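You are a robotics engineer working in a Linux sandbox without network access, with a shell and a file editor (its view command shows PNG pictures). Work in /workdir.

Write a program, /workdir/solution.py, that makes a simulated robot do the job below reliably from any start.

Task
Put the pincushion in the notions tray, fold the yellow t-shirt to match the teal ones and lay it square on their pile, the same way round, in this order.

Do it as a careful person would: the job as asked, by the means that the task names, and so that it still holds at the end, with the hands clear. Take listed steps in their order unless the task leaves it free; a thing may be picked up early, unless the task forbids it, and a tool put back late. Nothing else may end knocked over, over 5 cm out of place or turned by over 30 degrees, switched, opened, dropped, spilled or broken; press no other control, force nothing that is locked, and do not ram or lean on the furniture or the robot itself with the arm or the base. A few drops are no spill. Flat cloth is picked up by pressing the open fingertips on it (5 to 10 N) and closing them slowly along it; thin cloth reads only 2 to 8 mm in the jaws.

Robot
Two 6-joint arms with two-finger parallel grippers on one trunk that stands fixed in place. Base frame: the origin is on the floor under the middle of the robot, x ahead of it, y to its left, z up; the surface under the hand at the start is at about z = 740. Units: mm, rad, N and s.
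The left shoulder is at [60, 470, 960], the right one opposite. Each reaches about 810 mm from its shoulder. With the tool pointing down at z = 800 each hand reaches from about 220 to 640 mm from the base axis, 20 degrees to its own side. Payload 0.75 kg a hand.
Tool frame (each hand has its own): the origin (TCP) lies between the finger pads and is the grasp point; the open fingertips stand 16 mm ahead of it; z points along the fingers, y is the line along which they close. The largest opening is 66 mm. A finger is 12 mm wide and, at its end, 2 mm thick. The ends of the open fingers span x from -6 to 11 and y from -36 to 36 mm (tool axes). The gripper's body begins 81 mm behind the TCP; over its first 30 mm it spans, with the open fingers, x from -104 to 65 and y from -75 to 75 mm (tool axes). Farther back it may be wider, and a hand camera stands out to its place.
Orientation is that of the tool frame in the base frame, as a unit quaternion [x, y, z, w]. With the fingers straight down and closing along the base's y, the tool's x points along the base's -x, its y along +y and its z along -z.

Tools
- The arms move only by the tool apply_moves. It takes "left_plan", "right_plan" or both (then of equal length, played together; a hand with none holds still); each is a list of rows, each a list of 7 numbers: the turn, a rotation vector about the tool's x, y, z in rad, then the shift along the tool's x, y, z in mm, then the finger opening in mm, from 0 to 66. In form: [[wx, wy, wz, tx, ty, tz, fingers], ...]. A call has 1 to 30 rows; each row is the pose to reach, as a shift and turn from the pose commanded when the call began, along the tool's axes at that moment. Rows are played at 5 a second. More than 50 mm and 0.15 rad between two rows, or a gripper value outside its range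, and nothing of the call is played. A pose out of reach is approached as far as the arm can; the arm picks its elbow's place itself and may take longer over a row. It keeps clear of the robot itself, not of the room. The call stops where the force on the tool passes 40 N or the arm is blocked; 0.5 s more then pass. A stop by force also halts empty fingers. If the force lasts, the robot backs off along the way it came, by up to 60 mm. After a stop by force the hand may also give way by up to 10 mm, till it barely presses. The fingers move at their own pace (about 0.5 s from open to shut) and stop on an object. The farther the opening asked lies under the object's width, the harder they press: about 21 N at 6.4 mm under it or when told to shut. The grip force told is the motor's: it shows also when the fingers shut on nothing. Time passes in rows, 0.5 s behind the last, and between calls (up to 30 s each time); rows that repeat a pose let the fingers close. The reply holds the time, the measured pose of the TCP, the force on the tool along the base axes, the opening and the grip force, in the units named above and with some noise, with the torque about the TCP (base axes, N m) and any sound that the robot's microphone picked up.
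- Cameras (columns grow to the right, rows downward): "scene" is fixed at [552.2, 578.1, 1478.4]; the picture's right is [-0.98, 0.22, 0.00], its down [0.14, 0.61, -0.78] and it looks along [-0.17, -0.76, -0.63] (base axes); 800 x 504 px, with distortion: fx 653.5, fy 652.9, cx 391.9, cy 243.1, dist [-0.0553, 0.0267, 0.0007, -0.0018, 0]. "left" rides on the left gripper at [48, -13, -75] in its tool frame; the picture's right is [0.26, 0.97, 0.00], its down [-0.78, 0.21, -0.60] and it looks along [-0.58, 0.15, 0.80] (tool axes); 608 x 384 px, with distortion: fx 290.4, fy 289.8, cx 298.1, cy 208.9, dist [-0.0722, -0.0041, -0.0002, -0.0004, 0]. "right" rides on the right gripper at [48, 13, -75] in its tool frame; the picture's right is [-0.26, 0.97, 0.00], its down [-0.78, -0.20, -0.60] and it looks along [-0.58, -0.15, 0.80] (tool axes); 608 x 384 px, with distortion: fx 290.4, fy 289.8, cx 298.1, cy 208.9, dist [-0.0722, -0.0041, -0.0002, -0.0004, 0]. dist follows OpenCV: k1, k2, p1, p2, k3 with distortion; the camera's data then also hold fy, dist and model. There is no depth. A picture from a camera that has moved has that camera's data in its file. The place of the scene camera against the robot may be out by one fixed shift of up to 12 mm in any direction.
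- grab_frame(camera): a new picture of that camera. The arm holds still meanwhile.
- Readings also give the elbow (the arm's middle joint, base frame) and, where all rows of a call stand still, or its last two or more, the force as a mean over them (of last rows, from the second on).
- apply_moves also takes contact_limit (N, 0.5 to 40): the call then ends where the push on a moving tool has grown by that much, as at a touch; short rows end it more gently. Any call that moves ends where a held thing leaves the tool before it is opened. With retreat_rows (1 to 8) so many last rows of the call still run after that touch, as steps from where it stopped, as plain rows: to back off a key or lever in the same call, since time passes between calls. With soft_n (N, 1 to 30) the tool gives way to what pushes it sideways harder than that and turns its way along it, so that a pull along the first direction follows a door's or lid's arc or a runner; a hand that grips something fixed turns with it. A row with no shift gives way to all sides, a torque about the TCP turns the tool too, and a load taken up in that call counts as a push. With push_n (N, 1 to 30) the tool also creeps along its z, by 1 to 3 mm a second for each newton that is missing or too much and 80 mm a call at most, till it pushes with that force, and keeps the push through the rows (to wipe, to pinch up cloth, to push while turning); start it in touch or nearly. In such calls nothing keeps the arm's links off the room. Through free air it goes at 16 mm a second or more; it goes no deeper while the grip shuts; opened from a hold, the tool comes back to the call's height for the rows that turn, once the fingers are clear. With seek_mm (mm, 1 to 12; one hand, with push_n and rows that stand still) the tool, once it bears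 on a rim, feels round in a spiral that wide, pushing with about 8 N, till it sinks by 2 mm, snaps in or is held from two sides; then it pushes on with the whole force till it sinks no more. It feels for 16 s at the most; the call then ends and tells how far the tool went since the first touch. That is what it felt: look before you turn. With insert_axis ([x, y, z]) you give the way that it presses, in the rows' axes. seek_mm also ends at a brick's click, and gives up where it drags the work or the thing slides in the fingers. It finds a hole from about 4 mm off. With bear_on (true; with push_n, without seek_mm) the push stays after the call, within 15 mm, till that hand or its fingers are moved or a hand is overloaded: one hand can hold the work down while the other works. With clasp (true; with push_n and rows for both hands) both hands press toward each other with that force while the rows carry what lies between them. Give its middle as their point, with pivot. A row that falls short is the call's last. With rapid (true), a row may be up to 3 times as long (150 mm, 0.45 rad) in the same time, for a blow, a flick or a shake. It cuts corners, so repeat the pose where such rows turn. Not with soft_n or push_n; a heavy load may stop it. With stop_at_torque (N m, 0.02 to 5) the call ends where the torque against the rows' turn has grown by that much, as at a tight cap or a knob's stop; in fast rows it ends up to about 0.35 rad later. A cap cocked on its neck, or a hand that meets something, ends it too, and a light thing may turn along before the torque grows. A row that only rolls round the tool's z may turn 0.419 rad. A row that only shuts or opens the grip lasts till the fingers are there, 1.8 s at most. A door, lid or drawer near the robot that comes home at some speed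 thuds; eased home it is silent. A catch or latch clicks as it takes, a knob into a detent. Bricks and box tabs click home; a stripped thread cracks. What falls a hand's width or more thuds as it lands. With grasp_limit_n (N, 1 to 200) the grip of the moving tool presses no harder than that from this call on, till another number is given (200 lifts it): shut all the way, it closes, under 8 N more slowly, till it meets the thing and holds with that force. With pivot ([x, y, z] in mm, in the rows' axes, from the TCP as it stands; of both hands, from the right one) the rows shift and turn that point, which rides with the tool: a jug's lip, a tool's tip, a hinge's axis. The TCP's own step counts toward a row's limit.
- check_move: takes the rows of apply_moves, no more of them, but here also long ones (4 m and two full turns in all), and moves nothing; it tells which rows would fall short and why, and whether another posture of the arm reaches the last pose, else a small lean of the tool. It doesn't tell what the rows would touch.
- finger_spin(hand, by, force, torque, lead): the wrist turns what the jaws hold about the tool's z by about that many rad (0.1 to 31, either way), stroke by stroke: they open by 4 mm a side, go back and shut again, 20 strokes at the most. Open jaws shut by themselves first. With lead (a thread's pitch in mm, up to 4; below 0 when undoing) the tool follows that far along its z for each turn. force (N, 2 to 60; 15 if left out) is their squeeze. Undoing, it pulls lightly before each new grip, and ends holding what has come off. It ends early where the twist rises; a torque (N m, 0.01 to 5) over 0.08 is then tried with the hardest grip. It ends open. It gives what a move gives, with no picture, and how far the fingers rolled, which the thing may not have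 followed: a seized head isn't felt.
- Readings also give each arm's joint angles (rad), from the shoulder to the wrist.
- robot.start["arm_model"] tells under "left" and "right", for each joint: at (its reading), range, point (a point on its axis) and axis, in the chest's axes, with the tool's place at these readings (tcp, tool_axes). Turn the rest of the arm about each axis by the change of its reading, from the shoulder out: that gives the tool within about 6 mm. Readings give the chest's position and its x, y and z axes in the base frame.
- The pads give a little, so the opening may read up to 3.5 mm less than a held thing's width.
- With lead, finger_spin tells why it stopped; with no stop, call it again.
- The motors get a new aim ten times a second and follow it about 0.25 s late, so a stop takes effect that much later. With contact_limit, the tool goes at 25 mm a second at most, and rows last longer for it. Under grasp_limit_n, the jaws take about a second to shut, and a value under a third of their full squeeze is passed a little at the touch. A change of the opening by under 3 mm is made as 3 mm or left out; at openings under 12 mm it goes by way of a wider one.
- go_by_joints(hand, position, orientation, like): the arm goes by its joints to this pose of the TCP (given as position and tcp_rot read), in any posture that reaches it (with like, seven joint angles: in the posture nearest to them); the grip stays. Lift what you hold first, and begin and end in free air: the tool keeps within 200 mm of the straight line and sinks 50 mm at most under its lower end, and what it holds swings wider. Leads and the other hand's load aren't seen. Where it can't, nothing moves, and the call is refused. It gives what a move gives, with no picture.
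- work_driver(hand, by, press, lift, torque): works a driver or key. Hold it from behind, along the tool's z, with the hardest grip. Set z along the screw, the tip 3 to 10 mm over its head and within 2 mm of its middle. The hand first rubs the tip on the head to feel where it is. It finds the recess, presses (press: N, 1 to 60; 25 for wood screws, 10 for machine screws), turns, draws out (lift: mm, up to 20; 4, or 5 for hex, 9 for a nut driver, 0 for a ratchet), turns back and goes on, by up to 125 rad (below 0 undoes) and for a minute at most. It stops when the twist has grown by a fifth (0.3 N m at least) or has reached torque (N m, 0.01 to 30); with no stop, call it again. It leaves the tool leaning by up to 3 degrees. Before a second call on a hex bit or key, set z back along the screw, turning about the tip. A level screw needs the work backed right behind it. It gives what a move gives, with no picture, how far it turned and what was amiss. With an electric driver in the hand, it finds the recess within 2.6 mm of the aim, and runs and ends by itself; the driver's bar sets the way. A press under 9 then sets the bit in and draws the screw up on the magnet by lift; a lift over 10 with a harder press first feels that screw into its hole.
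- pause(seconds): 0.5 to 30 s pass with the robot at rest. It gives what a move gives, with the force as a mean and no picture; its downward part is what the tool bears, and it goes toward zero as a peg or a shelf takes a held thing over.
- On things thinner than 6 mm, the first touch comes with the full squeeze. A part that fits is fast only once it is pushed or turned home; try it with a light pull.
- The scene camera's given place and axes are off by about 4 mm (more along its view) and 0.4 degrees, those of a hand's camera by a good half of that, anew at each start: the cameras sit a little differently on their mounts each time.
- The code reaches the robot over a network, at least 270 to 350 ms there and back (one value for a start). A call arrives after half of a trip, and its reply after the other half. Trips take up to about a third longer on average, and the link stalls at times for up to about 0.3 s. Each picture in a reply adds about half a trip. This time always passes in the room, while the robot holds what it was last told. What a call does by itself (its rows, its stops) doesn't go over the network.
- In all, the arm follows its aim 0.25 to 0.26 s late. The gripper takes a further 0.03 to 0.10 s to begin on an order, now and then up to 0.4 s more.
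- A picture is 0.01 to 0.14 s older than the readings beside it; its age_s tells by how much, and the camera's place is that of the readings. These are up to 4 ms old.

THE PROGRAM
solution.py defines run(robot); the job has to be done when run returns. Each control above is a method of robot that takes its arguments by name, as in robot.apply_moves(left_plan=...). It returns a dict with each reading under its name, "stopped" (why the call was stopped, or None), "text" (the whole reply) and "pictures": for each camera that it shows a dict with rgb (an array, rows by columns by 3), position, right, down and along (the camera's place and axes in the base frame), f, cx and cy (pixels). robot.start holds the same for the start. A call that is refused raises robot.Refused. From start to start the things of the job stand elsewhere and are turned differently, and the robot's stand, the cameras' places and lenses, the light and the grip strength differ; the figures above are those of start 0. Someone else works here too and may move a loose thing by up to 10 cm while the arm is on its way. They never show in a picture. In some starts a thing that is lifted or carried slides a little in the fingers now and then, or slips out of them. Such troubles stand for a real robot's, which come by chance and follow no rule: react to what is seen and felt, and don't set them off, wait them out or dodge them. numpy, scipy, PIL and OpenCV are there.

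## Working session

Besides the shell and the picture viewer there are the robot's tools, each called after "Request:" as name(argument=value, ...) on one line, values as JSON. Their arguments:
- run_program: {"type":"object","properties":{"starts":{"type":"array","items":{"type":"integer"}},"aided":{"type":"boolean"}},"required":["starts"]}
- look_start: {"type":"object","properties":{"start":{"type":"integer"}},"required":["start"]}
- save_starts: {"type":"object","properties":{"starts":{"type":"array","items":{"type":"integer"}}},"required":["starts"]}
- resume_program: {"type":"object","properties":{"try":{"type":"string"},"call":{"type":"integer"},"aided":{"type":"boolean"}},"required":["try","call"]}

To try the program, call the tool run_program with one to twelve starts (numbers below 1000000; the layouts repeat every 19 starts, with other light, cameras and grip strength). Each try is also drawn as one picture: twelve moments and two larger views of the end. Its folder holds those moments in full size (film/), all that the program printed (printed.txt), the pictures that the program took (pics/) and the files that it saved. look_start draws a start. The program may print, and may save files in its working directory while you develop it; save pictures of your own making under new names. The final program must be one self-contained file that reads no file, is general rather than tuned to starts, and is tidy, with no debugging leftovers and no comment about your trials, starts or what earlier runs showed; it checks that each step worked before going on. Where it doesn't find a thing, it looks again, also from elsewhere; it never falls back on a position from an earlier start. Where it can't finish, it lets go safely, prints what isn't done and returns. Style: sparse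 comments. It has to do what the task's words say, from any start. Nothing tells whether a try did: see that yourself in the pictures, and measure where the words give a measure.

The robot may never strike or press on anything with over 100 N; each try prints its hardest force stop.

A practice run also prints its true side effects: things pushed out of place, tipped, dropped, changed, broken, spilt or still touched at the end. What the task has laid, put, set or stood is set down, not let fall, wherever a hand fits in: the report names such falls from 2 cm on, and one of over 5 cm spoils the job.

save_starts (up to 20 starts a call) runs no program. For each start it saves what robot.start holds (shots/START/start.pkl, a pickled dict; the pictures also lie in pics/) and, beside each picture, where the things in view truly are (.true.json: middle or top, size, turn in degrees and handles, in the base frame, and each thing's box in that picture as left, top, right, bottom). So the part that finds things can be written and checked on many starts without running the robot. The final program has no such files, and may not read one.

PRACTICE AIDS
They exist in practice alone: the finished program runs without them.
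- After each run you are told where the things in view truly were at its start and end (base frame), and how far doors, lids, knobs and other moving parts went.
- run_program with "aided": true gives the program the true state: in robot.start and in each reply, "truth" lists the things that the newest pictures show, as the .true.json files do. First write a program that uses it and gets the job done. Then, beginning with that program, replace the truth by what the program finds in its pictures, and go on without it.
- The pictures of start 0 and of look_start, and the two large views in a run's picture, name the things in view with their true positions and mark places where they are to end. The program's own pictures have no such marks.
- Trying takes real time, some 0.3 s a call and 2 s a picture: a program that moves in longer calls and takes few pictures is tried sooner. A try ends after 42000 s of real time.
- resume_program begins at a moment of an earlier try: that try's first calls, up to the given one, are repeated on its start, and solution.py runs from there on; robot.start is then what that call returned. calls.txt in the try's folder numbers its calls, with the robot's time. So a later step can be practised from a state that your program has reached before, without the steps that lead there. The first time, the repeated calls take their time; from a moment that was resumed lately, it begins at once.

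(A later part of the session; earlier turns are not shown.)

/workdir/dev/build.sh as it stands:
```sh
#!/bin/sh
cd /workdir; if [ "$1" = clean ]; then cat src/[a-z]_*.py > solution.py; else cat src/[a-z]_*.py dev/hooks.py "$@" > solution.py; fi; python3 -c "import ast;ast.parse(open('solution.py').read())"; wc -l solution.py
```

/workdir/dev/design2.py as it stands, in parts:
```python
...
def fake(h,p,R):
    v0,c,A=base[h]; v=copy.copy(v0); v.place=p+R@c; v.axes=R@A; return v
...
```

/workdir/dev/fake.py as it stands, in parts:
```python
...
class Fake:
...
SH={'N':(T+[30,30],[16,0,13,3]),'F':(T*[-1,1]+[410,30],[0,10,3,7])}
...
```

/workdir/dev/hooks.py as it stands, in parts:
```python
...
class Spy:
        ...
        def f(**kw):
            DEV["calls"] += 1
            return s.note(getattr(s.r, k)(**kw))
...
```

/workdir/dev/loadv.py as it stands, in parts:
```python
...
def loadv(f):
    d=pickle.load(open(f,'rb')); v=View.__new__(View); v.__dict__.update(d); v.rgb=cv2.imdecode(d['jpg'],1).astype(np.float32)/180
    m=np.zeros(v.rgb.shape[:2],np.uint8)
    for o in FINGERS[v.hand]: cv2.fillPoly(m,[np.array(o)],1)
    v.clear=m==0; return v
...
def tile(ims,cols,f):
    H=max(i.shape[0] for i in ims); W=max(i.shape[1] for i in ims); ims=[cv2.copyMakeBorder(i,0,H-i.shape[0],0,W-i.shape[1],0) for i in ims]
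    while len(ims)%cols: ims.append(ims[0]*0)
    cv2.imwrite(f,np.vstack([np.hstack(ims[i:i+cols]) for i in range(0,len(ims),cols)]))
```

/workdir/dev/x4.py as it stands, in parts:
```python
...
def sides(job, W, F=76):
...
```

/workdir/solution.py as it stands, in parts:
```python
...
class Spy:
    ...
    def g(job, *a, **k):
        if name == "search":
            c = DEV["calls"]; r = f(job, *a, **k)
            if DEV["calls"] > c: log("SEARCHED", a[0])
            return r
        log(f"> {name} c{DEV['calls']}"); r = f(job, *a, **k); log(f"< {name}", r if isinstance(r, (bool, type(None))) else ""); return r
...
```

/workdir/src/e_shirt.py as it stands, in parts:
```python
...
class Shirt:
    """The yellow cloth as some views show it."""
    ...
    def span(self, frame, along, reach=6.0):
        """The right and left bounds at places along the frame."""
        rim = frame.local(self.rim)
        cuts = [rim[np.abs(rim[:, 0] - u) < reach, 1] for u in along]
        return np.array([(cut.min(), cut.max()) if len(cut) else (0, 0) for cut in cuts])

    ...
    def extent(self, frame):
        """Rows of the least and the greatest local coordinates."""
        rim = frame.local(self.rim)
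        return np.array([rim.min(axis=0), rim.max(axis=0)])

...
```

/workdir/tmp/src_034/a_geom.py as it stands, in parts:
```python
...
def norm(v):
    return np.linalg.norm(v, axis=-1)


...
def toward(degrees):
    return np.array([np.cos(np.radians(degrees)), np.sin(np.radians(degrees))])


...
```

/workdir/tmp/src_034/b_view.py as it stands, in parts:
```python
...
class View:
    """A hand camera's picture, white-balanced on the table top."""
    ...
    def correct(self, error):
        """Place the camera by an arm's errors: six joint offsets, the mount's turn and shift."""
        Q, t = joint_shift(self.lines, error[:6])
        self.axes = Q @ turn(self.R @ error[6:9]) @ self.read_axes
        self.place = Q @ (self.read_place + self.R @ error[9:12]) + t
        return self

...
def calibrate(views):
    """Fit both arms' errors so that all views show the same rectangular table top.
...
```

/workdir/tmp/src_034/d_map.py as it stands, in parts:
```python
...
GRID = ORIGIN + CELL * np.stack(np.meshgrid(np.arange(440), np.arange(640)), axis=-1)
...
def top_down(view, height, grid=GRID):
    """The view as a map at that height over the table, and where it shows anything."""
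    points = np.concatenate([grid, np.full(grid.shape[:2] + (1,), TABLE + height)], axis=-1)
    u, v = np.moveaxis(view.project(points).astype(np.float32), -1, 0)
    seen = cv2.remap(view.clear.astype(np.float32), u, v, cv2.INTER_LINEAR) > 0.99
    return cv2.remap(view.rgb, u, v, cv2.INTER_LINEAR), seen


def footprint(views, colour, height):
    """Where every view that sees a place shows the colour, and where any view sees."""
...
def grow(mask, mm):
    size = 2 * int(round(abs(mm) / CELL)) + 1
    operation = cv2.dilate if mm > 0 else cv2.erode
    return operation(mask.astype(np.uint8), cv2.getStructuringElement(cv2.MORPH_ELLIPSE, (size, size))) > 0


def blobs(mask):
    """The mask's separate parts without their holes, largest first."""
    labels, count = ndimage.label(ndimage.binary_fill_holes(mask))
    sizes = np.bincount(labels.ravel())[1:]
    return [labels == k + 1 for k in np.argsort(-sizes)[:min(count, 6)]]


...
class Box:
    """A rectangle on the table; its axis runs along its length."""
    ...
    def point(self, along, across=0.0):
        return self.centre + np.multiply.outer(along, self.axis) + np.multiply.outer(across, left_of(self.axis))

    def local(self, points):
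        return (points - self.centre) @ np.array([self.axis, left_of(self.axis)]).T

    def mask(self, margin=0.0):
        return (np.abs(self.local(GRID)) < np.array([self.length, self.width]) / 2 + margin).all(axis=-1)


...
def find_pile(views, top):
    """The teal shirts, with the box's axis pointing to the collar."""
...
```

```bash
cd /workdir && cp -r src tmp/src_035 && dev/build.sh clean && python3 -m pyflakes solution.py 2>&1 | head; awk 'length>135' solution.py | wc -l; python3 - <<'E'
import sys,os; sys.argv=['x']; exec(open('/workdir/dev/fake.py').read().split("if __name__")[0])
os.chdir('/workdir'); r=Fake(5,SH['N']); g={}; exec(compile(open('solution.py').read(),'/workdir/solution.py','exec'),g); g['LAYS']=3; g['run'](r)
E
```

```text
1389 solution.py
python3.13: No module named pyflakes
0
Not done: the yellow t-shirt is not folded neatly on the pile in its place (the t-shirt could not be spread out).
```

Request:
run_program(starts=[200,201,202,203,204,205,206,207,208,209,210,211])

```text
start 200: the program ran to its end; ended at 1774 s after 681 calls; force stops 0; side effects: none; picture: runs/035_start200/film.png
truly, at the start (base frame, mm): pincushion middle [362.0, 216.0, 756.0], turned -34.0 degrees; notions tray top [574.0, -351.0, 745.0], turned -75.0 degrees; yellow t-shirt middle [442.0, -6.0, 770.0], its own corners (two of the hem, then the upper outer ends) [[385.0, -7.0, 741.0], [414.0, 50.0, 741.0], [451.0, 91.0, 741.0], [480.0, -35.0, 741.0]], the middle of its top edge [445.0, 47.0, 772.0], 21% lying open; folded teal t-shirt middle [354.0, -443.0, 770.0], turned -100.0 degrees; folded teal t-shirt middle [346.0, -450.0, 750.0], turned -102.0 degrees; notions tray middle [574.0, -351.0, 751.0], turned -75.0 degrees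; binding reel middle [602.0, -395.0, 753.0], turned -90.0 degrees
truly, at the end (base frame, mm): pincushion middle [559.0, -340.0, 761.0], turned -107.0 degrees; notions tray top [575.0, -350.0, 745.0], turned -75.0 degrees; yellow t-shirt middle [356.0, -444.0, 796.0], its own corners (two of the hem, then the upper outer ends) [[428.0, -415.0, 782.0], [414.0, -497.0, 785.0], [410.0, -466.0, 788.0], [396.0, -478.0, 796.0]], the middle of its top edge [466.0, -461.0, 781.0], 31% lying open; folded teal t-shirt middle [361.0, -440.0, 770.0], turned -101.0 degrees; folded teal t-shirt middle [368.0, -440.0, 750.0], turned -101.0 degrees
Done: the pincushion is in the tray, and the yellow t-shirt is folded on the pile.

start 201: the program ran to its end; ended at 629 s after 271 calls; force stops 0; side effects: none; picture: runs/035_start201/film.png
truly, at the start (base frame, mm): pincushion middle [291.0, 281.0, 756.0], turned -164.0 degrees; notions tray top [558.0, -308.0, 745.0], turned -102.0 degrees; yellow t-shirt middle [370.0, -57.0, 770.0], its own corners (two of the hem, then the upper outer ends) [[317.0, -80.0, 741.0], [322.0, -16.0, 741.0], [340.0, 35.0, 741.0], [416.0, -69.0, 741.0]], the middle of its top edge [351.0, -8.0, 773.0], 22% lying open; folded teal t-shirt middle [299.0, -260.0, 770.0], turned -86.0 degrees; folded teal t-shirt middle [295.0, -267.0, 750.0], turned -89.0 degrees; notions tray middle [558.0, -308.0, 751.0], turned -102.0 degrees
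truly, at the end (base frame, mm): pincushion middle [554.0, -291.0, 761.0], turned 126.0 degrees; notions tray top [559.0, -308.0, 745.0], turned -102.0 degrees; yellow t-shirt middle [289.0, -258.0, 797.0], its own corners (two of the hem, then the upper outer ends) [[360.0, -217.0, 784.0], [343.0, -301.0, 783.0], [335.0, -245.0, 803.0], [342.0, -296.0, 798.0]], the middle of its top edge [394.0, -272.0, 782.0], 30% lying open; folded teal t-shirt middle [301.0, -252.0, 770.0], turned -91.0 degrees; folded teal t-shirt middle [305.0, -251.0, 750.0], turned -91.0 degrees
Done: the pincushion is in the tray, and the yellow t-shirt is folded on the pile.

start 202: the program ran to its end; ended at 1037 s after 423 calls; force stops 0; side effects: none; picture: runs/035_start202/film.png
truly, at the start (base frame, mm): pincushion middle [347.0, 258.0, 756.0], turned -101.0 degrees; notions tray top [554.0, -243.0, 745.0], turned -84.0 degrees; yellow t-shirt middle [494.0, 44.0, 770.0], its own corners (two of the hem, then the upper outer ends) [[443.0, 18.0, 741.0], [444.0, 82.0, 741.0], [459.0, 135.0, 741.0], [541.0, 35.0, 741.0]], the middle of its top edge [473.0, 93.0, 773.0], 22% lying open; folded teal t-shirt middle [343.0, -369.0, 770.0], turned -91.0 degrees; folded teal t-shirt middle [337.0, -376.0, 750.0], turned -94.0 degrees; notions tray middle [554.0, -243.0, 751.0], turned -84.0 degrees; binding reel middle [574.0, -291.0, 753.0], turned -99.0 degrees
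truly, at the end (base frame, mm): pincushion middle [534.0, -249.0, 761.0], turned -169.0 degrees; notions tray top [554.0, -249.0, 745.0], turned -85.0 degrees; yellow t-shirt middle [330.0, -377.0, 797.0], its own corners (two of the hem, then the upper outer ends) [[386.0, -338.0, 789.0], [395.0, -437.0, 784.0], [376.0, -379.0, 787.0], [385.0, -410.0, 807.0]], the middle of its top edge [436.0, -385.0, 782.0], 28% lying open; folded teal t-shirt middle [348.0, -367.0, 770.0], turned -93.0 degrees; folded teal t-shirt middle [343.0, -366.0, 750.0], turned -93.0 degrees
Done: the pincushion is in the tray, and the yellow t-shirt is folded on the pile.

start 203: the program ran to its end; ended at 346 s after 153 calls; force stops 0; side effects: none; picture: runs/035_start203/film.png
truly, at the start (base frame, mm): pincushion middle [247.0, 214.0, 756.0], turned -125.0 degrees; notions tray top [550.0, -396.0, 745.0], turned -63.0 degrees; yellow t-shirt middle [394.0, 4.0, 770.0], its own corners (two of the hem, then the upper outer ends) [[348.0, -29.0, 741.0], [339.0, 34.0, 741.0], [345.0, 89.0, 741.0], [442.0, 3.0, 741.0]], the middle of its top edge [365.0, 49.0, 772.0], 21% lying open; folded teal t-shirt middle [316.0, -424.0, 770.0], turned -89.0 degrees; folded teal t-shirt middle [312.0, -431.0, 750.0], turned -91.0 degrees; notions tray middle [550.0, -396.0, 751.0], turned -63.0 degrees; binding reel middle [587.0, -434.0, 753.0], turned -78.0 degrees
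truly, at the end (base frame, mm): pincushion middle [538.0, -374.0, 761.0], turned 168.0 degrees; notions tray top [551.0, -396.0, 745.0], turned -63.0 degrees; yellow t-shirt middle [320.0, -427.0, 798.0], its own corners (two of the hem, then the upper outer ends) [[378.0, -404.0, 788.0], [381.0, -471.0, 788.0], [378.0, -448.0, 795.0], [349.0, -390.0, 799.0]], the middle of its top edge [428.0, -431.0, 784.0], 29% lying open; folded teal t-shirt middle [335.0, -421.0, 770.0], turned -92.0 degrees; folded teal t-shirt middle [333.0, -420.0, 750.0], turned -92.0 degrees
Done: the pincushion is in the tray, and the yellow t-shirt is folded on the pile.

start 204: the program ran to its end; ended at 619 s after 262 calls; force stops 0; side effects: none; picture: runs/035_start204/film.png
truly, at the start (base frame, mm): pincushion middle [427.0, 165.0, 756.0], turned -106.0 degrees; notions tray top [609.0, -320.0, 745.0], turned -62.0 degrees; yellow t-shirt middle [494.0, -9.0, 770.0], its own corners (two of the hem, then the upper outer ends) [[439.0, -27.0, 741.0], [449.0, 36.0, 741.0], [471.0, 86.0, 741.0], [539.0, -24.0, 741.0]], the middle of its top edge [479.0, 42.0, 772.0], 22% lying open; folded teal t-shirt middle [375.0, -326.0, 770.0], turned -102.0 degrees; folded teal t-shirt middle [366.0, -332.0, 750.0], turned -104.0 degrees
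truly, at the end (base frame, mm): pincushion middle [595.0, -294.0, 761.0], turned -177.0 degrees; notions tray top [609.0, -320.0, 745.0], turned -62.0 degrees; yellow t-shirt middle [359.0, -321.0, 795.0], its own corners (two of the hem, then the upper outer ends) [[450.0, -286.0, 784.0], [418.0, -391.0, 791.0], [400.0, -324.0, 793.0], [410.0, -347.0, 798.0]], the middle of its top edge [448.0, -365.0, 782.0], 30% lying open; folded teal t-shirt middle [367.0, -324.0, 770.0], turned -106.0 degrees; folded teal t-shirt middle [362.0, -320.0, 750.0], turned -105.0 degrees
Done: the pincushion is in the tray, and the yellow t-shirt is folded on the pile.

start 205: the program ran to its end; ended at 364 s after 155 calls; force stops 0; side effects: none; picture: runs/035_start205/film.png
truly, at the start (base frame, mm): pincushion middle [226.0, 223.0, 756.0], turned -90.0 degrees; notions tray top [567.0, -247.0, 745.0], turned -118.0 degrees; yellow t-shirt middle [343.0, -18.0, 770.0], its own corners (two of the hem, then the upper outer ends) [[286.0, -15.0, 741.0], [319.0, 40.0, 741.0], [358.0, 78.0, 741.0], [379.0, -49.0, 741.0]], the middle of its top edge [349.0, 35.0, 772.0], 21% lying open; folded teal t-shirt middle [324.0, -361.0, 770.0], turned -74.0 degrees; folded teal t-shirt middle [320.0, -365.0, 750.0], turned -76.0 degrees; notions tray middle [567.0, -247.0, 751.0], turned -118.0 degrees; binding reel middle [556.0, -299.0, 753.0], turned -133.0 degrees
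truly, at the end (base frame, mm): pincushion middle [581.0, -231.0, 761.0], turned -165.0 degrees; notions tray top [566.0, -252.0, 745.0], turned -119.0 degrees; yellow t-shirt middle [300.0, -362.0, 795.0], its own corners (two of the hem, then the upper outer ends) [[353.0, -322.0, 793.0], [375.0, -410.0, 786.0], [348.0, -312.0, 795.0], [371.0, -382.0, 796.0]], the middle of its top edge [406.0, -337.0, 784.0], 30% lying open; folded teal t-shirt middle [321.0, -361.0, 770.0], turned -76.0 degrees; folded teal t-shirt middle [319.0, -357.0, 750.0], turned -75.0 degrees
Done: the pincushion is in the tray, and the yellow t-shirt is folded on the pile.

start 206: the program ran to its end; ended at 382 s after 171 calls; force stops 0; side effects: none; picture: runs/035_start206/film.png
truly, at the start (base frame, mm): pincushion middle [369.0, 205.0, 756.0], turned 86.0 degrees; notions tray top [587.0, -269.0, 745.0], turned -72.0 degrees; yellow t-shirt middle [373.0, 45.0, 770.0], its own corners (two of the hem, then the upper outer ends) [[315.0, 43.0, 741.0], [343.0, 101.0, 741.0], [379.0, 142.0, 741.0], [411.0, 17.0, 741.0]], the middle of its top edge [374.0, 98.0, 772.0], 21% lying open; folded teal t-shirt middle [338.0, -443.0, 770.0], turned -76.0 degrees; notions tray middle [587.0, -269.0, 751.0], turned -72.0 degrees; folded teal t-shirt middle [334.0, -447.0, 750.0], turned -79.0 degrees; binding reel middle [617.0, -312.0, 753.0], turned -87.0 degrees
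truly, at the end (base frame, mm): pincushion middle [583.0, -244.0, 761.0], turned 20.0 degrees; notions tray top [588.0, -269.0, 745.0], turned -73.0 degrees; yellow t-shirt middle [332.0, -447.0, 798.0], its own corners (two of the hem, then the upper outer ends) [[368.0, -397.0, 782.0], [394.0, -468.0, 789.0], [377.0, -449.0, 796.0], [392.0, -467.0, 796.0]], the middle of its top edge [439.0, -423.0, 782.0], 30% lying open; folded teal t-shirt middle [347.0, -441.0, 770.0], turned -80.0 degrees; folded teal t-shirt middle [344.0, -436.0, 750.0], turned -79.0 degrees
Done: the pincushion is in the tray, and the yellow t-shirt is folded on the pile.

start 207: the program ran to its end; ended at 349 s after 151 calls; force stops 0; side effects: none; picture: runs/035_start207/film.png
truly, at the start (base frame, mm): pincushion middle [318.0, 205.0, 756.0], turned 129.0 degrees; notions tray top [559.0, -352.0, 745.0], turned -74.0 degrees; yellow t-shirt middle [360.0, -60.0, 770.0], its own corners (two of the hem, then the upper outer ends) [[306.0, -78.0, 741.0], [316.0, -15.0, 741.0], [339.0, 35.0, 741.0], [405.0, -76.0, 741.0]], the middle of its top edge [346.0, -9.0, 773.0], 21% lying open; folded teal t-shirt middle [314.0, -347.0, 770.0], turned -79.0 degrees; folded teal t-shirt middle [309.0, -352.0, 750.0], turned -81.0 degrees; notions tray middle [559.0, -352.0, 751.0], turned -74.0 degrees; binding reel middle [587.0, -396.0, 753.0], turned -89.0 degrees
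truly, at the end (base frame, mm): pincushion middle [540.0, -342.0, 761.0], turned 60.0 degrees; notions tray top [559.0, -352.0, 745.0], turned -74.0 degrees; yellow t-shirt middle [300.0, -351.0, 794.0], its own corners (two of the hem, then the upper outer ends) [[373.0, -278.0, 786.0], [346.0, -423.0, 796.0], [333.0, -348.0, 786.0], [358.0, -362.0, 798.0]], the middle of its top edge [405.0, -337.0, 782.0], 31% lying open; folded teal t-shirt middle [313.0, -344.0, 770.0], turned -80.0 degrees; folded teal t-shirt middle [311.0, -340.0, 750.0], turned -81.0 degrees
Done: the pincushion is in the tray, and the yellow t-shirt is folded on the pile.

start 208: the program ran to its end; ended at 347 s after 152 calls; force stops 0; side effects: none; picture: runs/035_start208/film.png
truly, at the start (base frame, mm): pincushion middle [362.0, 185.0, 756.0], turned 24.0 degrees; notions tray top [633.0, -358.0, 745.0], turned -82.0 degrees; yellow t-shirt middle [455.0, -119.0, 770.0], its own corners (two of the hem, then the upper outer ends) [[398.0, -120.0, 741.0], [427.0, -63.0, 741.0], [464.0, -22.0, 741.0], [493.0, -148.0, 741.0]], the middle of its top edge [457.0, -66.0, 772.0], 21% lying open; folded teal t-shirt middle [416.0, -344.0, 770.0], turned -94.0 degrees; folded teal t-shirt middle [409.0, -351.0, 750.0], turned -97.0 degrees
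truly, at the end (base frame, mm): pincushion middle [630.0, -326.0, 761.0], turned -48.0 degrees; yellow t-shirt middle [392.0, -348.0, 796.0], its own corners (two of the hem, then the upper outer ends) [[458.0, -294.0, 782.0], [431.0, -416.0, 790.0], [420.0, -406.0, 794.0], [440.0, -377.0, 793.0]], the middle of its top edge [507.0, -363.0, 782.0], 32% lying open; folded teal t-shirt middle [408.0, -347.0, 770.0], turned -96.0 degrees; folded teal t-shirt middle [405.0, -342.0, 750.0], turned -95.0 degrees
Done: the pincushion is in the tray, and the yellow t-shirt is folded on the pile.

start 209: the program ran to its end; ended at 570 s after 234 calls; force stops 0; side effects: none; picture: runs/035_start209/film.png
truly, at the start (base frame, mm): pincushion middle [277.0, 97.0, 756.0], turned -112.0 degrees; notions tray top [617.0, -439.0, 745.0], turned -54.0 degrees; yellow t-shirt middle [506.0, -80.0, 770.0], its own corners (two of the hem, then the upper outer ends) [[451.0, -97.0, 741.0], [463.0, -34.0, 741.0], [487.0, 16.0, 741.0], [551.0, -97.0, 741.0]], the middle of its top edge [494.0, -28.0, 773.0], 22% lying open; folded teal t-shirt middle [393.0, -470.0, 770.0], turned -97.0 degrees; folded teal t-shirt middle [385.0, -476.0, 750.0], turned -100.0 degrees; notions tray middle [617.0, -439.0, 751.0], turned -54.0 degrees; binding reel middle [658.0, -471.0, 753.0], turned -69.0 degrees
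truly, at the end (base frame, mm): pincushion middle [596.0, -414.0, 761.0], turned -177.0 degrees; notions tray top [617.0, -439.0, 745.0], turned -54.0 degrees; yellow t-shirt middle [367.0, -466.0, 796.0], its own corners (two of the hem, then the upper outer ends) [[439.0, -432.0, 797.0], [435.0, -529.0, 785.0], [405.0, -448.0, 787.0], [396.0, -521.0, 810.0]], the middle of its top edge [467.0, -485.0, 782.0], 27% lying open; folded teal t-shirt middle [382.0, -471.0, 770.0], turned -101.0 degrees; folded teal t-shirt middle [379.0, -470.0, 750.0], turned -100.0 degrees
Done: the pincushion is in the tray, and the yellow t-shirt is folded on the pile.

start 210: the program ran to its end; ended at 300 s after 131 calls; force stops 0; side effects: none; picture: runs/035_start210/film.png
truly, at the start (base frame, mm): pincushion middle [306.0, 87.0, 756.0], turned 37.0 degrees; notions tray top [605.0, -369.0, 745.0], turned -76.0 degrees; yellow t-shirt middle [426.0, -86.0, 770.0], its own corners (two of the hem, then the upper outer ends) [[381.0, -121.0, 741.0], [370.0, -58.0, 741.0], [375.0, -3.0, 741.0], [474.0, -87.0, 741.0]], the middle of its top edge [396.0, -43.0, 772.0], 21% lying open; folded teal t-shirt middle [365.0, -385.0, 770.0], turned -70.0 degrees; folded teal t-shirt middle [362.0, -390.0, 750.0], turned -72.0 degrees
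truly, at the end (base frame, mm): pincushion middle [587.0, -353.0, 761.0], turned -17.0 degrees; notions tray top [605.0, -369.0, 745.0], turned -76.0 degrees; yellow t-shirt middle [356.0, -382.0, 795.0], its own corners (two of the hem, then the upper outer ends) [[411.0, -334.0, 790.0], [440.0, -442.0, 785.0], [401.0, -379.0, 785.0], [415.0, -379.0, 790.0]], the middle of its top edge [456.0, -351.0, 782.0], 30% lying open; folded teal t-shirt middle [368.0, -381.0, 770.0], turned -71.0 degrees; folded teal t-shirt middle [366.0, -375.0, 750.0], turned -72.0 degrees
Done: the pincushion is in the tray, and the yellow t-shirt is folded on the pile.

start 211: the program ran to its end; ended at 351 s after 151 calls; force stops 0; side effects: none; picture: runs/035_start211/film.png
truly, at the start (base frame, mm): pincushion middle [290.0, 159.0, 756.0], turned 124.0 degrees; notions tray top [538.0, -276.0, 745.0], turned -96.0 degrees; yellow t-shirt middle [355.0, -55.0, 770.0], its own corners (two of the hem, then the upper outer ends) [[298.0, -60.0, 741.0], [323.0, -1.0, 741.0], [357.0, 43.0, 741.0], [395.0, -81.0, 741.0]], the middle of its top edge [354.0, -2.0, 773.0], 22% lying open; folded teal t-shirt middle [327.0, -316.0, 770.0], turned -75.0 degrees; folded teal t-shirt middle [323.0, -320.0, 750.0], turned -78.0 degrees; notions tray middle [538.0, -276.0, 751.0], turned -96.0 degrees; binding reel middle [548.0, -327.0, 753.0], turned -111.0 degrees
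truly, at the end (base frame, mm): pincushion middle [519.0, -274.0, 761.0], turned 77.0 degrees; notions tray top [538.0, -276.0, 745.0], turned -96.0 degrees; yellow t-shirt middle [314.0, -321.0, 796.0], its own corners (two of the hem, then the upper outer ends) [[371.0, -248.0, 782.0], [363.0, -346.0, 782.0], [351.0, -354.0, 789.0], [361.0, -329.0, 789.0]], the middle of its top edge [430.0, -309.0, 771.0], 32% lying open; folded teal t-shirt middle [320.0, -321.0, 770.0], turned -76.0 degrees; folded teal t-shirt middle [319.0, -316.0, 750.0], turned -77.0 degrees
Done: the pincushion is in the tray, and the yellow t-shirt is folded on the pile.
```

```bash
cd /workdir && cmp solution.py <(cat src/[a-z]_*.py) && echo same; cat dev/endview.py; ls runs/035_start200 runs/035_start200/film; ls runs/035_start200/pics | tail -8; tail -5 runs/035_start200/calls.txt | cut -c1-200; python3 dev/endview.py 035
```

```text
same
import sys,glob,cv2,numpy as np
run=sys.argv[1]; ims=[]
for d in sorted(glob.glob(f'runs/{run}_start*')):
    n=d.split('start')[1]
    if len(sys.argv)>2 and n not in sys.argv[2].split(','): continue
    im=cv2.imread(sorted(glob.glob(d+'/film/*.png'))[-1]); f=im.astype(float); w=np.percentile(f.reshape(-1,3),92,axis=0); b,g,r=np.moveaxis(f/w,-1,0)
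    m=cv2.erode(((b<0.62*g)&(g>0.6*r)&(r>.35)).astype(np.uint8),np.ones((7,7))); m[im.shape[0]*3//5:]=0
    k,l,st,c=cv2.connectedComponentsWithStats(m)
    x,y=map(int,c[1+st[1:,4].argmax()]) if k>1 else (400,150)
    s=im.shape[1]/800; a,bb=int(90*s),int(62*s)
    p=cv2.copyMakeBorder(im,200,200,200,200,0)[y+200-bb:y+200+bb+10,x+200-a:x+200+a]; p=cv2.resize(p,(360,268),interpolation=cv2.INTER_CUBIC)
    cv2.putText(p,n,(3,14),0,0.5,(0,140,0),1); ims.append(p)
while len(ims)%4: ims.append(0*ims[0])
cv2.imwrite('tmp/a.png',np.vstack([np.hstack(ims[i:i+4]) for i in range(0,len(ims),4)])); print(im.shape)
runs/035_start200:
calls.txt
film
film.png
pics
printed.txt
solution.py

runs/035_start200/film:
00_0s.png
01_47s.png
02_104s.png
03_156s.png
04_256s.png
05_401s.png
06_625s.png
07_814s.png
08_1008s.png
09_1182s.png
10_1457s.png
11_1774s.png
732_right.json
732_right.png
741_right.json
741_right.png
743_right.json
743_right.png
745_right.json
745_right.png
677 1767.0 s apply_moves
678 1767.3 s grab_frame
679 1769.7 s apply_moves
680 1770.1 s grab_frame
681 1773.4 s apply_moves
(400, 640, 3)
```

View /workdir/runs/035_start200/film.png

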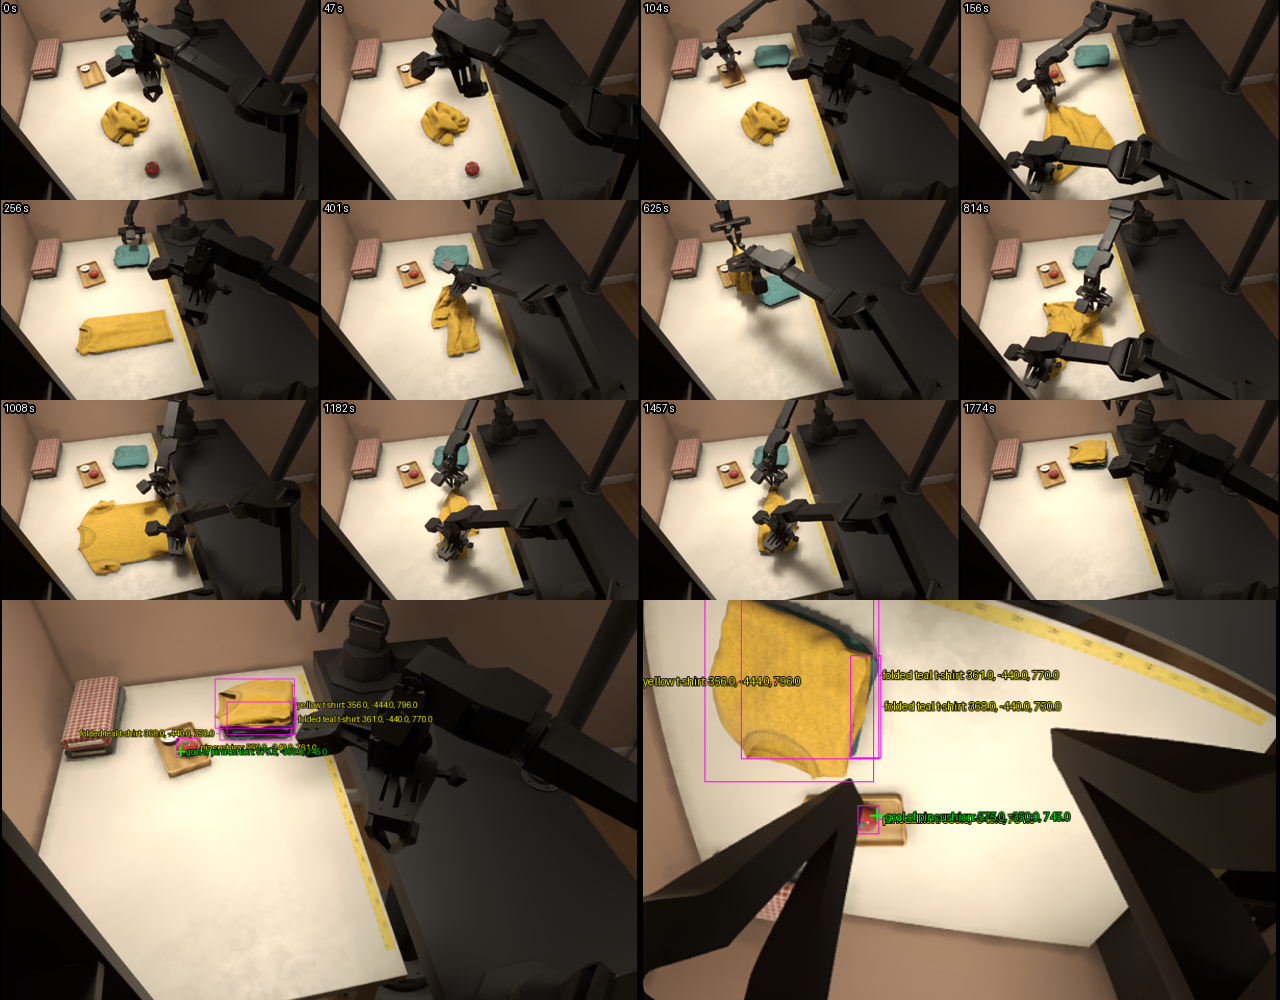

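View /workdir/tmp/a.png

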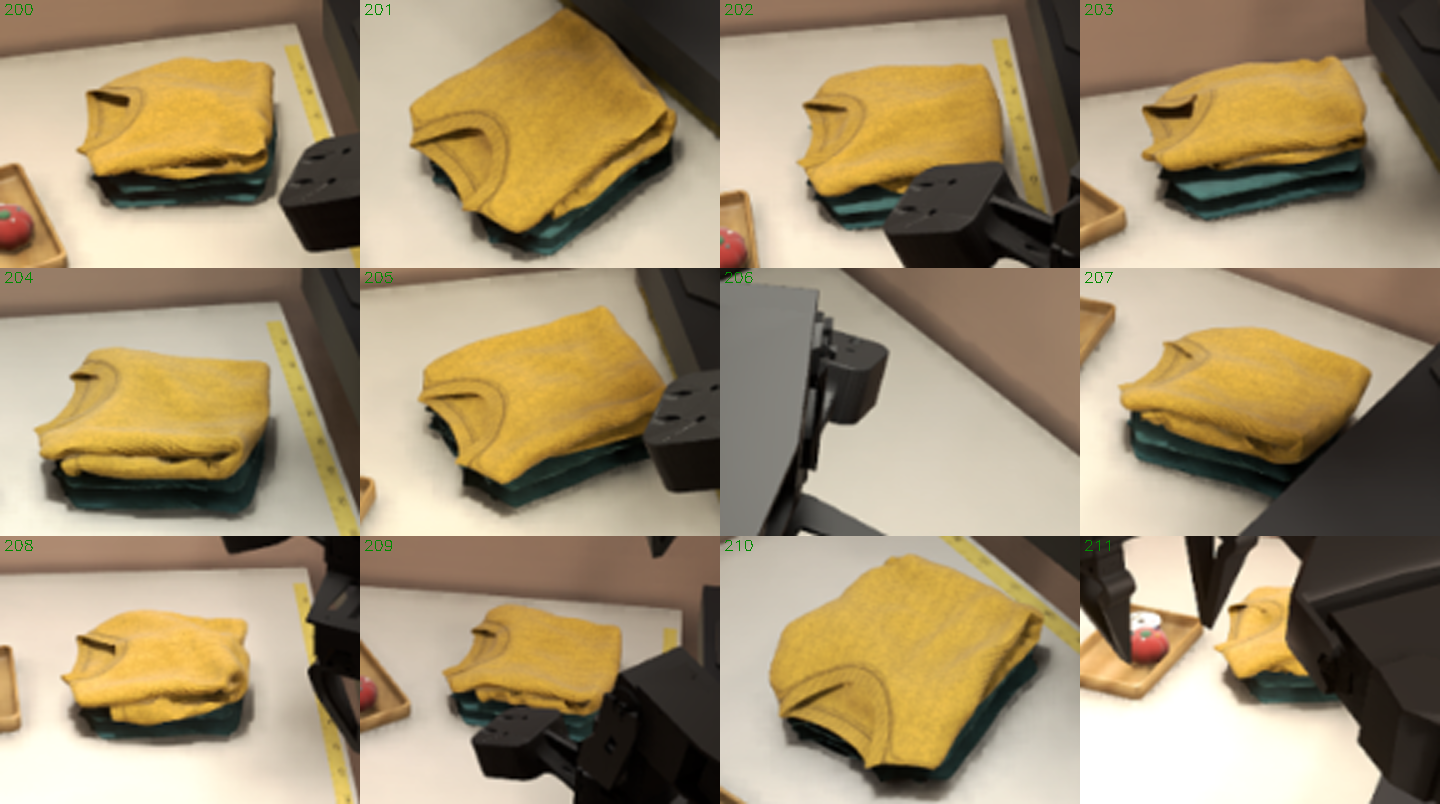

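```bash
cd /workdir && cat runs/035_start210/pics/$(ls runs/035_start210/pics | grep json | tail -1) | tr -d ' \n'; echo; ls runs/035_start210/pics | grep png | tr '\n' ' '; cat dev/loadv.py
```

```text
{"position":[295.1,-508.6,1166.7],"right":[-0.7167,0.697,0.0244],"down":[0.6315,0.6336,0.4469],"along":[0.2961,0.3357,-0.8942],"f":290.4,"cx":298.1,"cy":208.9,"fy":289.8,"dist":[-0.0722,-0.0041,-0.0002,-0.0004,0],"model":"radial","age_s":0.04}
000_left.png 000_right.png 000_scene.png 006_left.png 008_left.png 011_left.png 013_left.png 016_left.png 019_right.png 022_right.png 024_right.png 027_right.png 029_right.png 032_right.png 036_left.png 037_right.png 041_right.png 044_left.png 045_right.png 049_right.png 058_right.png 061_left.png 062_right.png 073_left.png 074_right.png 083_left.png 084_right.png 094_left.png 095_right.png 103_left.png 104_right.png 111_left.png 112_right.png 116_right.png 118_right.png 127_right.png 129_right.png 141_right.png 143_right.png 145_right.png 157_right.png 159_right.png 161_right.png import pickle,glob,sys
exec(''.join(open(f).read() for f in sorted(glob.glob('/workdir/src/[a-y]_*.py'))))
_h=open('/workdir/dev/hooks.py').read(); exec(_h[_h.index('def mosaic'):_h.index('def shot')]); exec(_h[_h.index('def show'):_h.index('class Spy')])
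np.set_printoptions(suppress=True,linewidth=200,precision=1)
def loadv(f):
    d=pickle.load(open(f,'rb')); v=View.__new__(View); v.__dict__.update(d); v.rgb=cv2.imdecode(d['jpg'],1).astype(np.float32)/180
    m=np.zeros(v.rgb.shape[:2],np.uint8)
    for o in FINGERS[v.hand]: cv2.fillPoly(m,[np.array(o)],1)
    v.clear=m==0; return v
def views(run,ns=None): return [loadv(f) for f in sorted(glob.glob(run+'/v[0-9]*.pkl')) if ns is None or int(f.split('/')[-1][1:4]) in ns]
def vimg(v): return np.clip(v.rgb*220,0,255).astype(np.uint8)[:,:,::-1].copy()
def tile(ims,cols,f):
    H=max(i.shape[0] for i in ims); W=max(i.shape[1] for i in ims); ims=[cv2.copyMakeBorder(i,0,H-i.shape[0],0,W-i.shape[1],0) for i in ims]
    while len(ims)%cols: ims.append(ims[0]*0)
    cv2.imwrite(f,np.vstack([np.hstack(ims[i:i+cols]) for i in range(0,len(ims),cols)]))
```

```bash
cd /workdir && cat > tmp/true035.py <<'E'
# start: (teal top start), (teal low start), (teal top end, turn), (teal low end), yellow middle, neck
T={200:((354,-443),(346,-450),(361,-440,-101),(368,-440),(356,-444),(466,-461)),
201:((299,-260),(295,-267),(301,-252,-91),(305,-251),(289,-258),(394,-272)),
202:((343,-369),(337,-376),(348,-367,-93),(343,-366),(330,-377),(436,-385)),
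203:((316,-424),(312,-431),(335,-421,-92),(333,-420),(320,-427),(428,-431)),
204:((375,-326),(366,-332),(367,-324,-106),(362,-320),(359,-321),(448,-365)),
205:((324,-361),(320,-365),(321,-361,-76),(319,-357),(300,-362),(406,-337)),
206:((338,-443),(334,-447),(347,-441,-80),(344,-436),(332,-447),(439,-423)),
207:((314,-347),(309,-352),(313,-344,-80),(311,-340),(300,-351),(405,-337)),
208:((416,-344),(409,-351),(408,-347,-96),(405,-342),(392,-348),(507,-363)),
209:((393,-470),(385,-476),(382,-471,-101),(379,-470),(367,-466),(467,-485)),
210:((365,-385),(362,-390),(368,-381,-71),(366,-375),(356,-382),(456,-351)),
211:((327,-316),(323,-320),(320,-321,-76),(319,-316),(314,-321),(430,-309))}
E
cat > dev/measure.py <<'E'
exec(open('dev/loadv.py').read())
import json
run=sys.argv[1]; exec(open(f'tmp/true{run}.py').read())
MOUNT={'left':([48,-13,-75],[[.26,.97,0],[-.78,.21,-.6],[-.58,.15,.8]]),'right':([48,13,-75],[[-.26,.97,0],[-.78,-.2,-.6],[-.58,-.15,.8]])}
def ortho(M): u,_,v=np.linalg.svd(M); return u@v
def load(f):
    h=f[:-4].split('_')[-1]; P=json.load(open(f[:-3]+'json')); P['rgb']=cv2.imread(f)[:,:,::-1]
    R=ortho(np.array([P[k] for k in('right','down','along')]).T@ortho(np.array(MOUNT[h][1])))
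    return View(h,P,np.array(P['position'])-R@MOUNT[h][0],R)
ims=[]; raw=[]
for n,(a,b,t,l,y,neck) in T.items():
    fs=[f for f in sorted(glob.glob(f'runs/{run}_start{n}/pics/*.png')) if not f.split('/')[-1].startswith('000')]
    V=[load(f) for f in fs[:13]]; err,sides,_=calibrate(V)
    top=((GRID>[sides[0]+3,sides[2]+8])&(GRID<[sides[1]-8,sides[3]-2])).all(axis=-1)
    # frame bias from the first pair of close pile views
    hs=''.join(f[:-4].split('_')[-1][0] for f in fs); k=hs.index('rrrr',18)
    k+=1 if hs[k-1]=='l' else 0
    p0=find_pile([load(f).correct(err['right']) for f in fs[k:k+2]],top); bias=p0.centre-(np.array(a)+b)/2
    W=[load(f).correct(err['right']) for f in fs[-3:]]
    P=Box(np.array(t[:2])+bias,toward(t[2]+90),199,180)
    hull=np.any([footprint(W,is_yellow,h)[0] for h in range(28,77,8)],axis=0)
    S=Shirt(blobs(grow(grow(hull&top&P.mask(60),-4),2))[0],W); e=S.extent(P); sp=S.span(P,np.arange(-80,61,20),3)
    over=(e*[[-1],[1]]-[99.5,90]); Q=Box(t[:2],P.axis)
    print(n,'bias',bias.round(),'size',np.ptp(e,axis=0).round(),'over back/right/front/left',over.ravel().round(),'side min',np.abs(sp).min().round(),'mid',Q.local(np.array(y)).round(),'neck',Q.local(np.array(neck)).round(),'pile moved',round(norm(np.array(t[:2])-a)),round(norm(np.array(l)-b)))
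    g=P.point(*np.meshgrid(np.arange(150,-150,-.85),np.arange(150,-150,-.85),indexing='ij')); im=np.clip(top_down(W[1],55,g)[0]*225,0,255).astype(np.uint8)[:,:,::-1].copy()
    px=lambda p:np.int32((150-P.local(p)[...,::-1])/.85)
    cv2.polylines(im,[px(S.rim)],True,(0,0,255),1); cv2.polylines(im,[px(P.point(np.array([99.5,99.5,-99.5,-99.5]),np.array([90,-90,-90,90])))],True,(200,0,0),1); cv2.putText(im,str(n),(3,14),0,.5,(0,140,0),1); ims.append(im)
tile(ims,4,'tmp/b.png')
E
python3 dev/measure.py 035
```

```text
200 bias [6. 4.] size [210. 190.] over back/right/front/left [-4. 16. 15. -6.] side min 80.0 mid [-4. -5.] neck [107.  -1.] pile moved 8 24
201 bias [7. 2.] size [209. 184.] over back/right/front/left [ 6. 12.  4. -8.] side min 71.0 mid [-12.  -6.] neck [ 93. -18.] pile moved 8 19
202 bias [-7. -0.] size [210. 184.] over back/right/front/left [ 10.  14.   1. -10.] side min 72.0 mid [-17. -11.] neck [ 89. -13.] pile moved 5 12
203 bias [-5.  2.] size [214. 188.] over back/right/front/left [  8.  23.   7. -15.] side min 64.0 mid [-15.  -7.] neck [93. -7.] pile moved 19 24
204 bias [3. 0.] size [208. 187.] over back/right/front/left [5. 7. 5. 1.] side min 81.0 mid [-9.  1.] neck [ 89. -17.] pile moved 8 13
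205 bias [-3.  0.] size [217. 181.] over back/right/front/left [18. -2. -0.  3.] side min 81.0 mid [-21.   4.] neck [88.  3.] pile moved 3 8
206 bias [ 2. -2.] size [210. 193.] over back/right/front/left [ 8. 17.  3. -4.] side min 74.0 mid [-16.  -3.] neck [94.  2.] pile moved 9 15
207 bias [ 5. -3.] size [209. 192.] over back/right/front/left [ 8. 16.  3. -3.] side min 79.0 mid [-14.  -5.] neck [92. -9.] pile moved 3 12
208 bias [4. 2.] size [213. 198.] over back/right/front/left [ 6. 12.  7.  6.] side min 80.0 mid [-16.  -3.] neck [100.  -6.] pile moved 9 10
209 bias [-5. -1.] size [201. 174.] over back/right/front/left [ 5. -4. -3. -2.] side min 81.0 mid [-16.   2.] neck [86.  2.] pile moved 11 8
210 bias [ 6. -2.] size [211. 185.] over back/right/front/left [6. 2. 6. 3.] side min 81.0 mid [-12.   3.] neck [93. -0.] pile moved 5 16
211 bias [-8.  0.] size [216. 195.] over back/right/front/left [-0. 11. 18.  4.] side min 81.0 mid [-6.  1.] neck [110. -15.] pile moved 9 6
```

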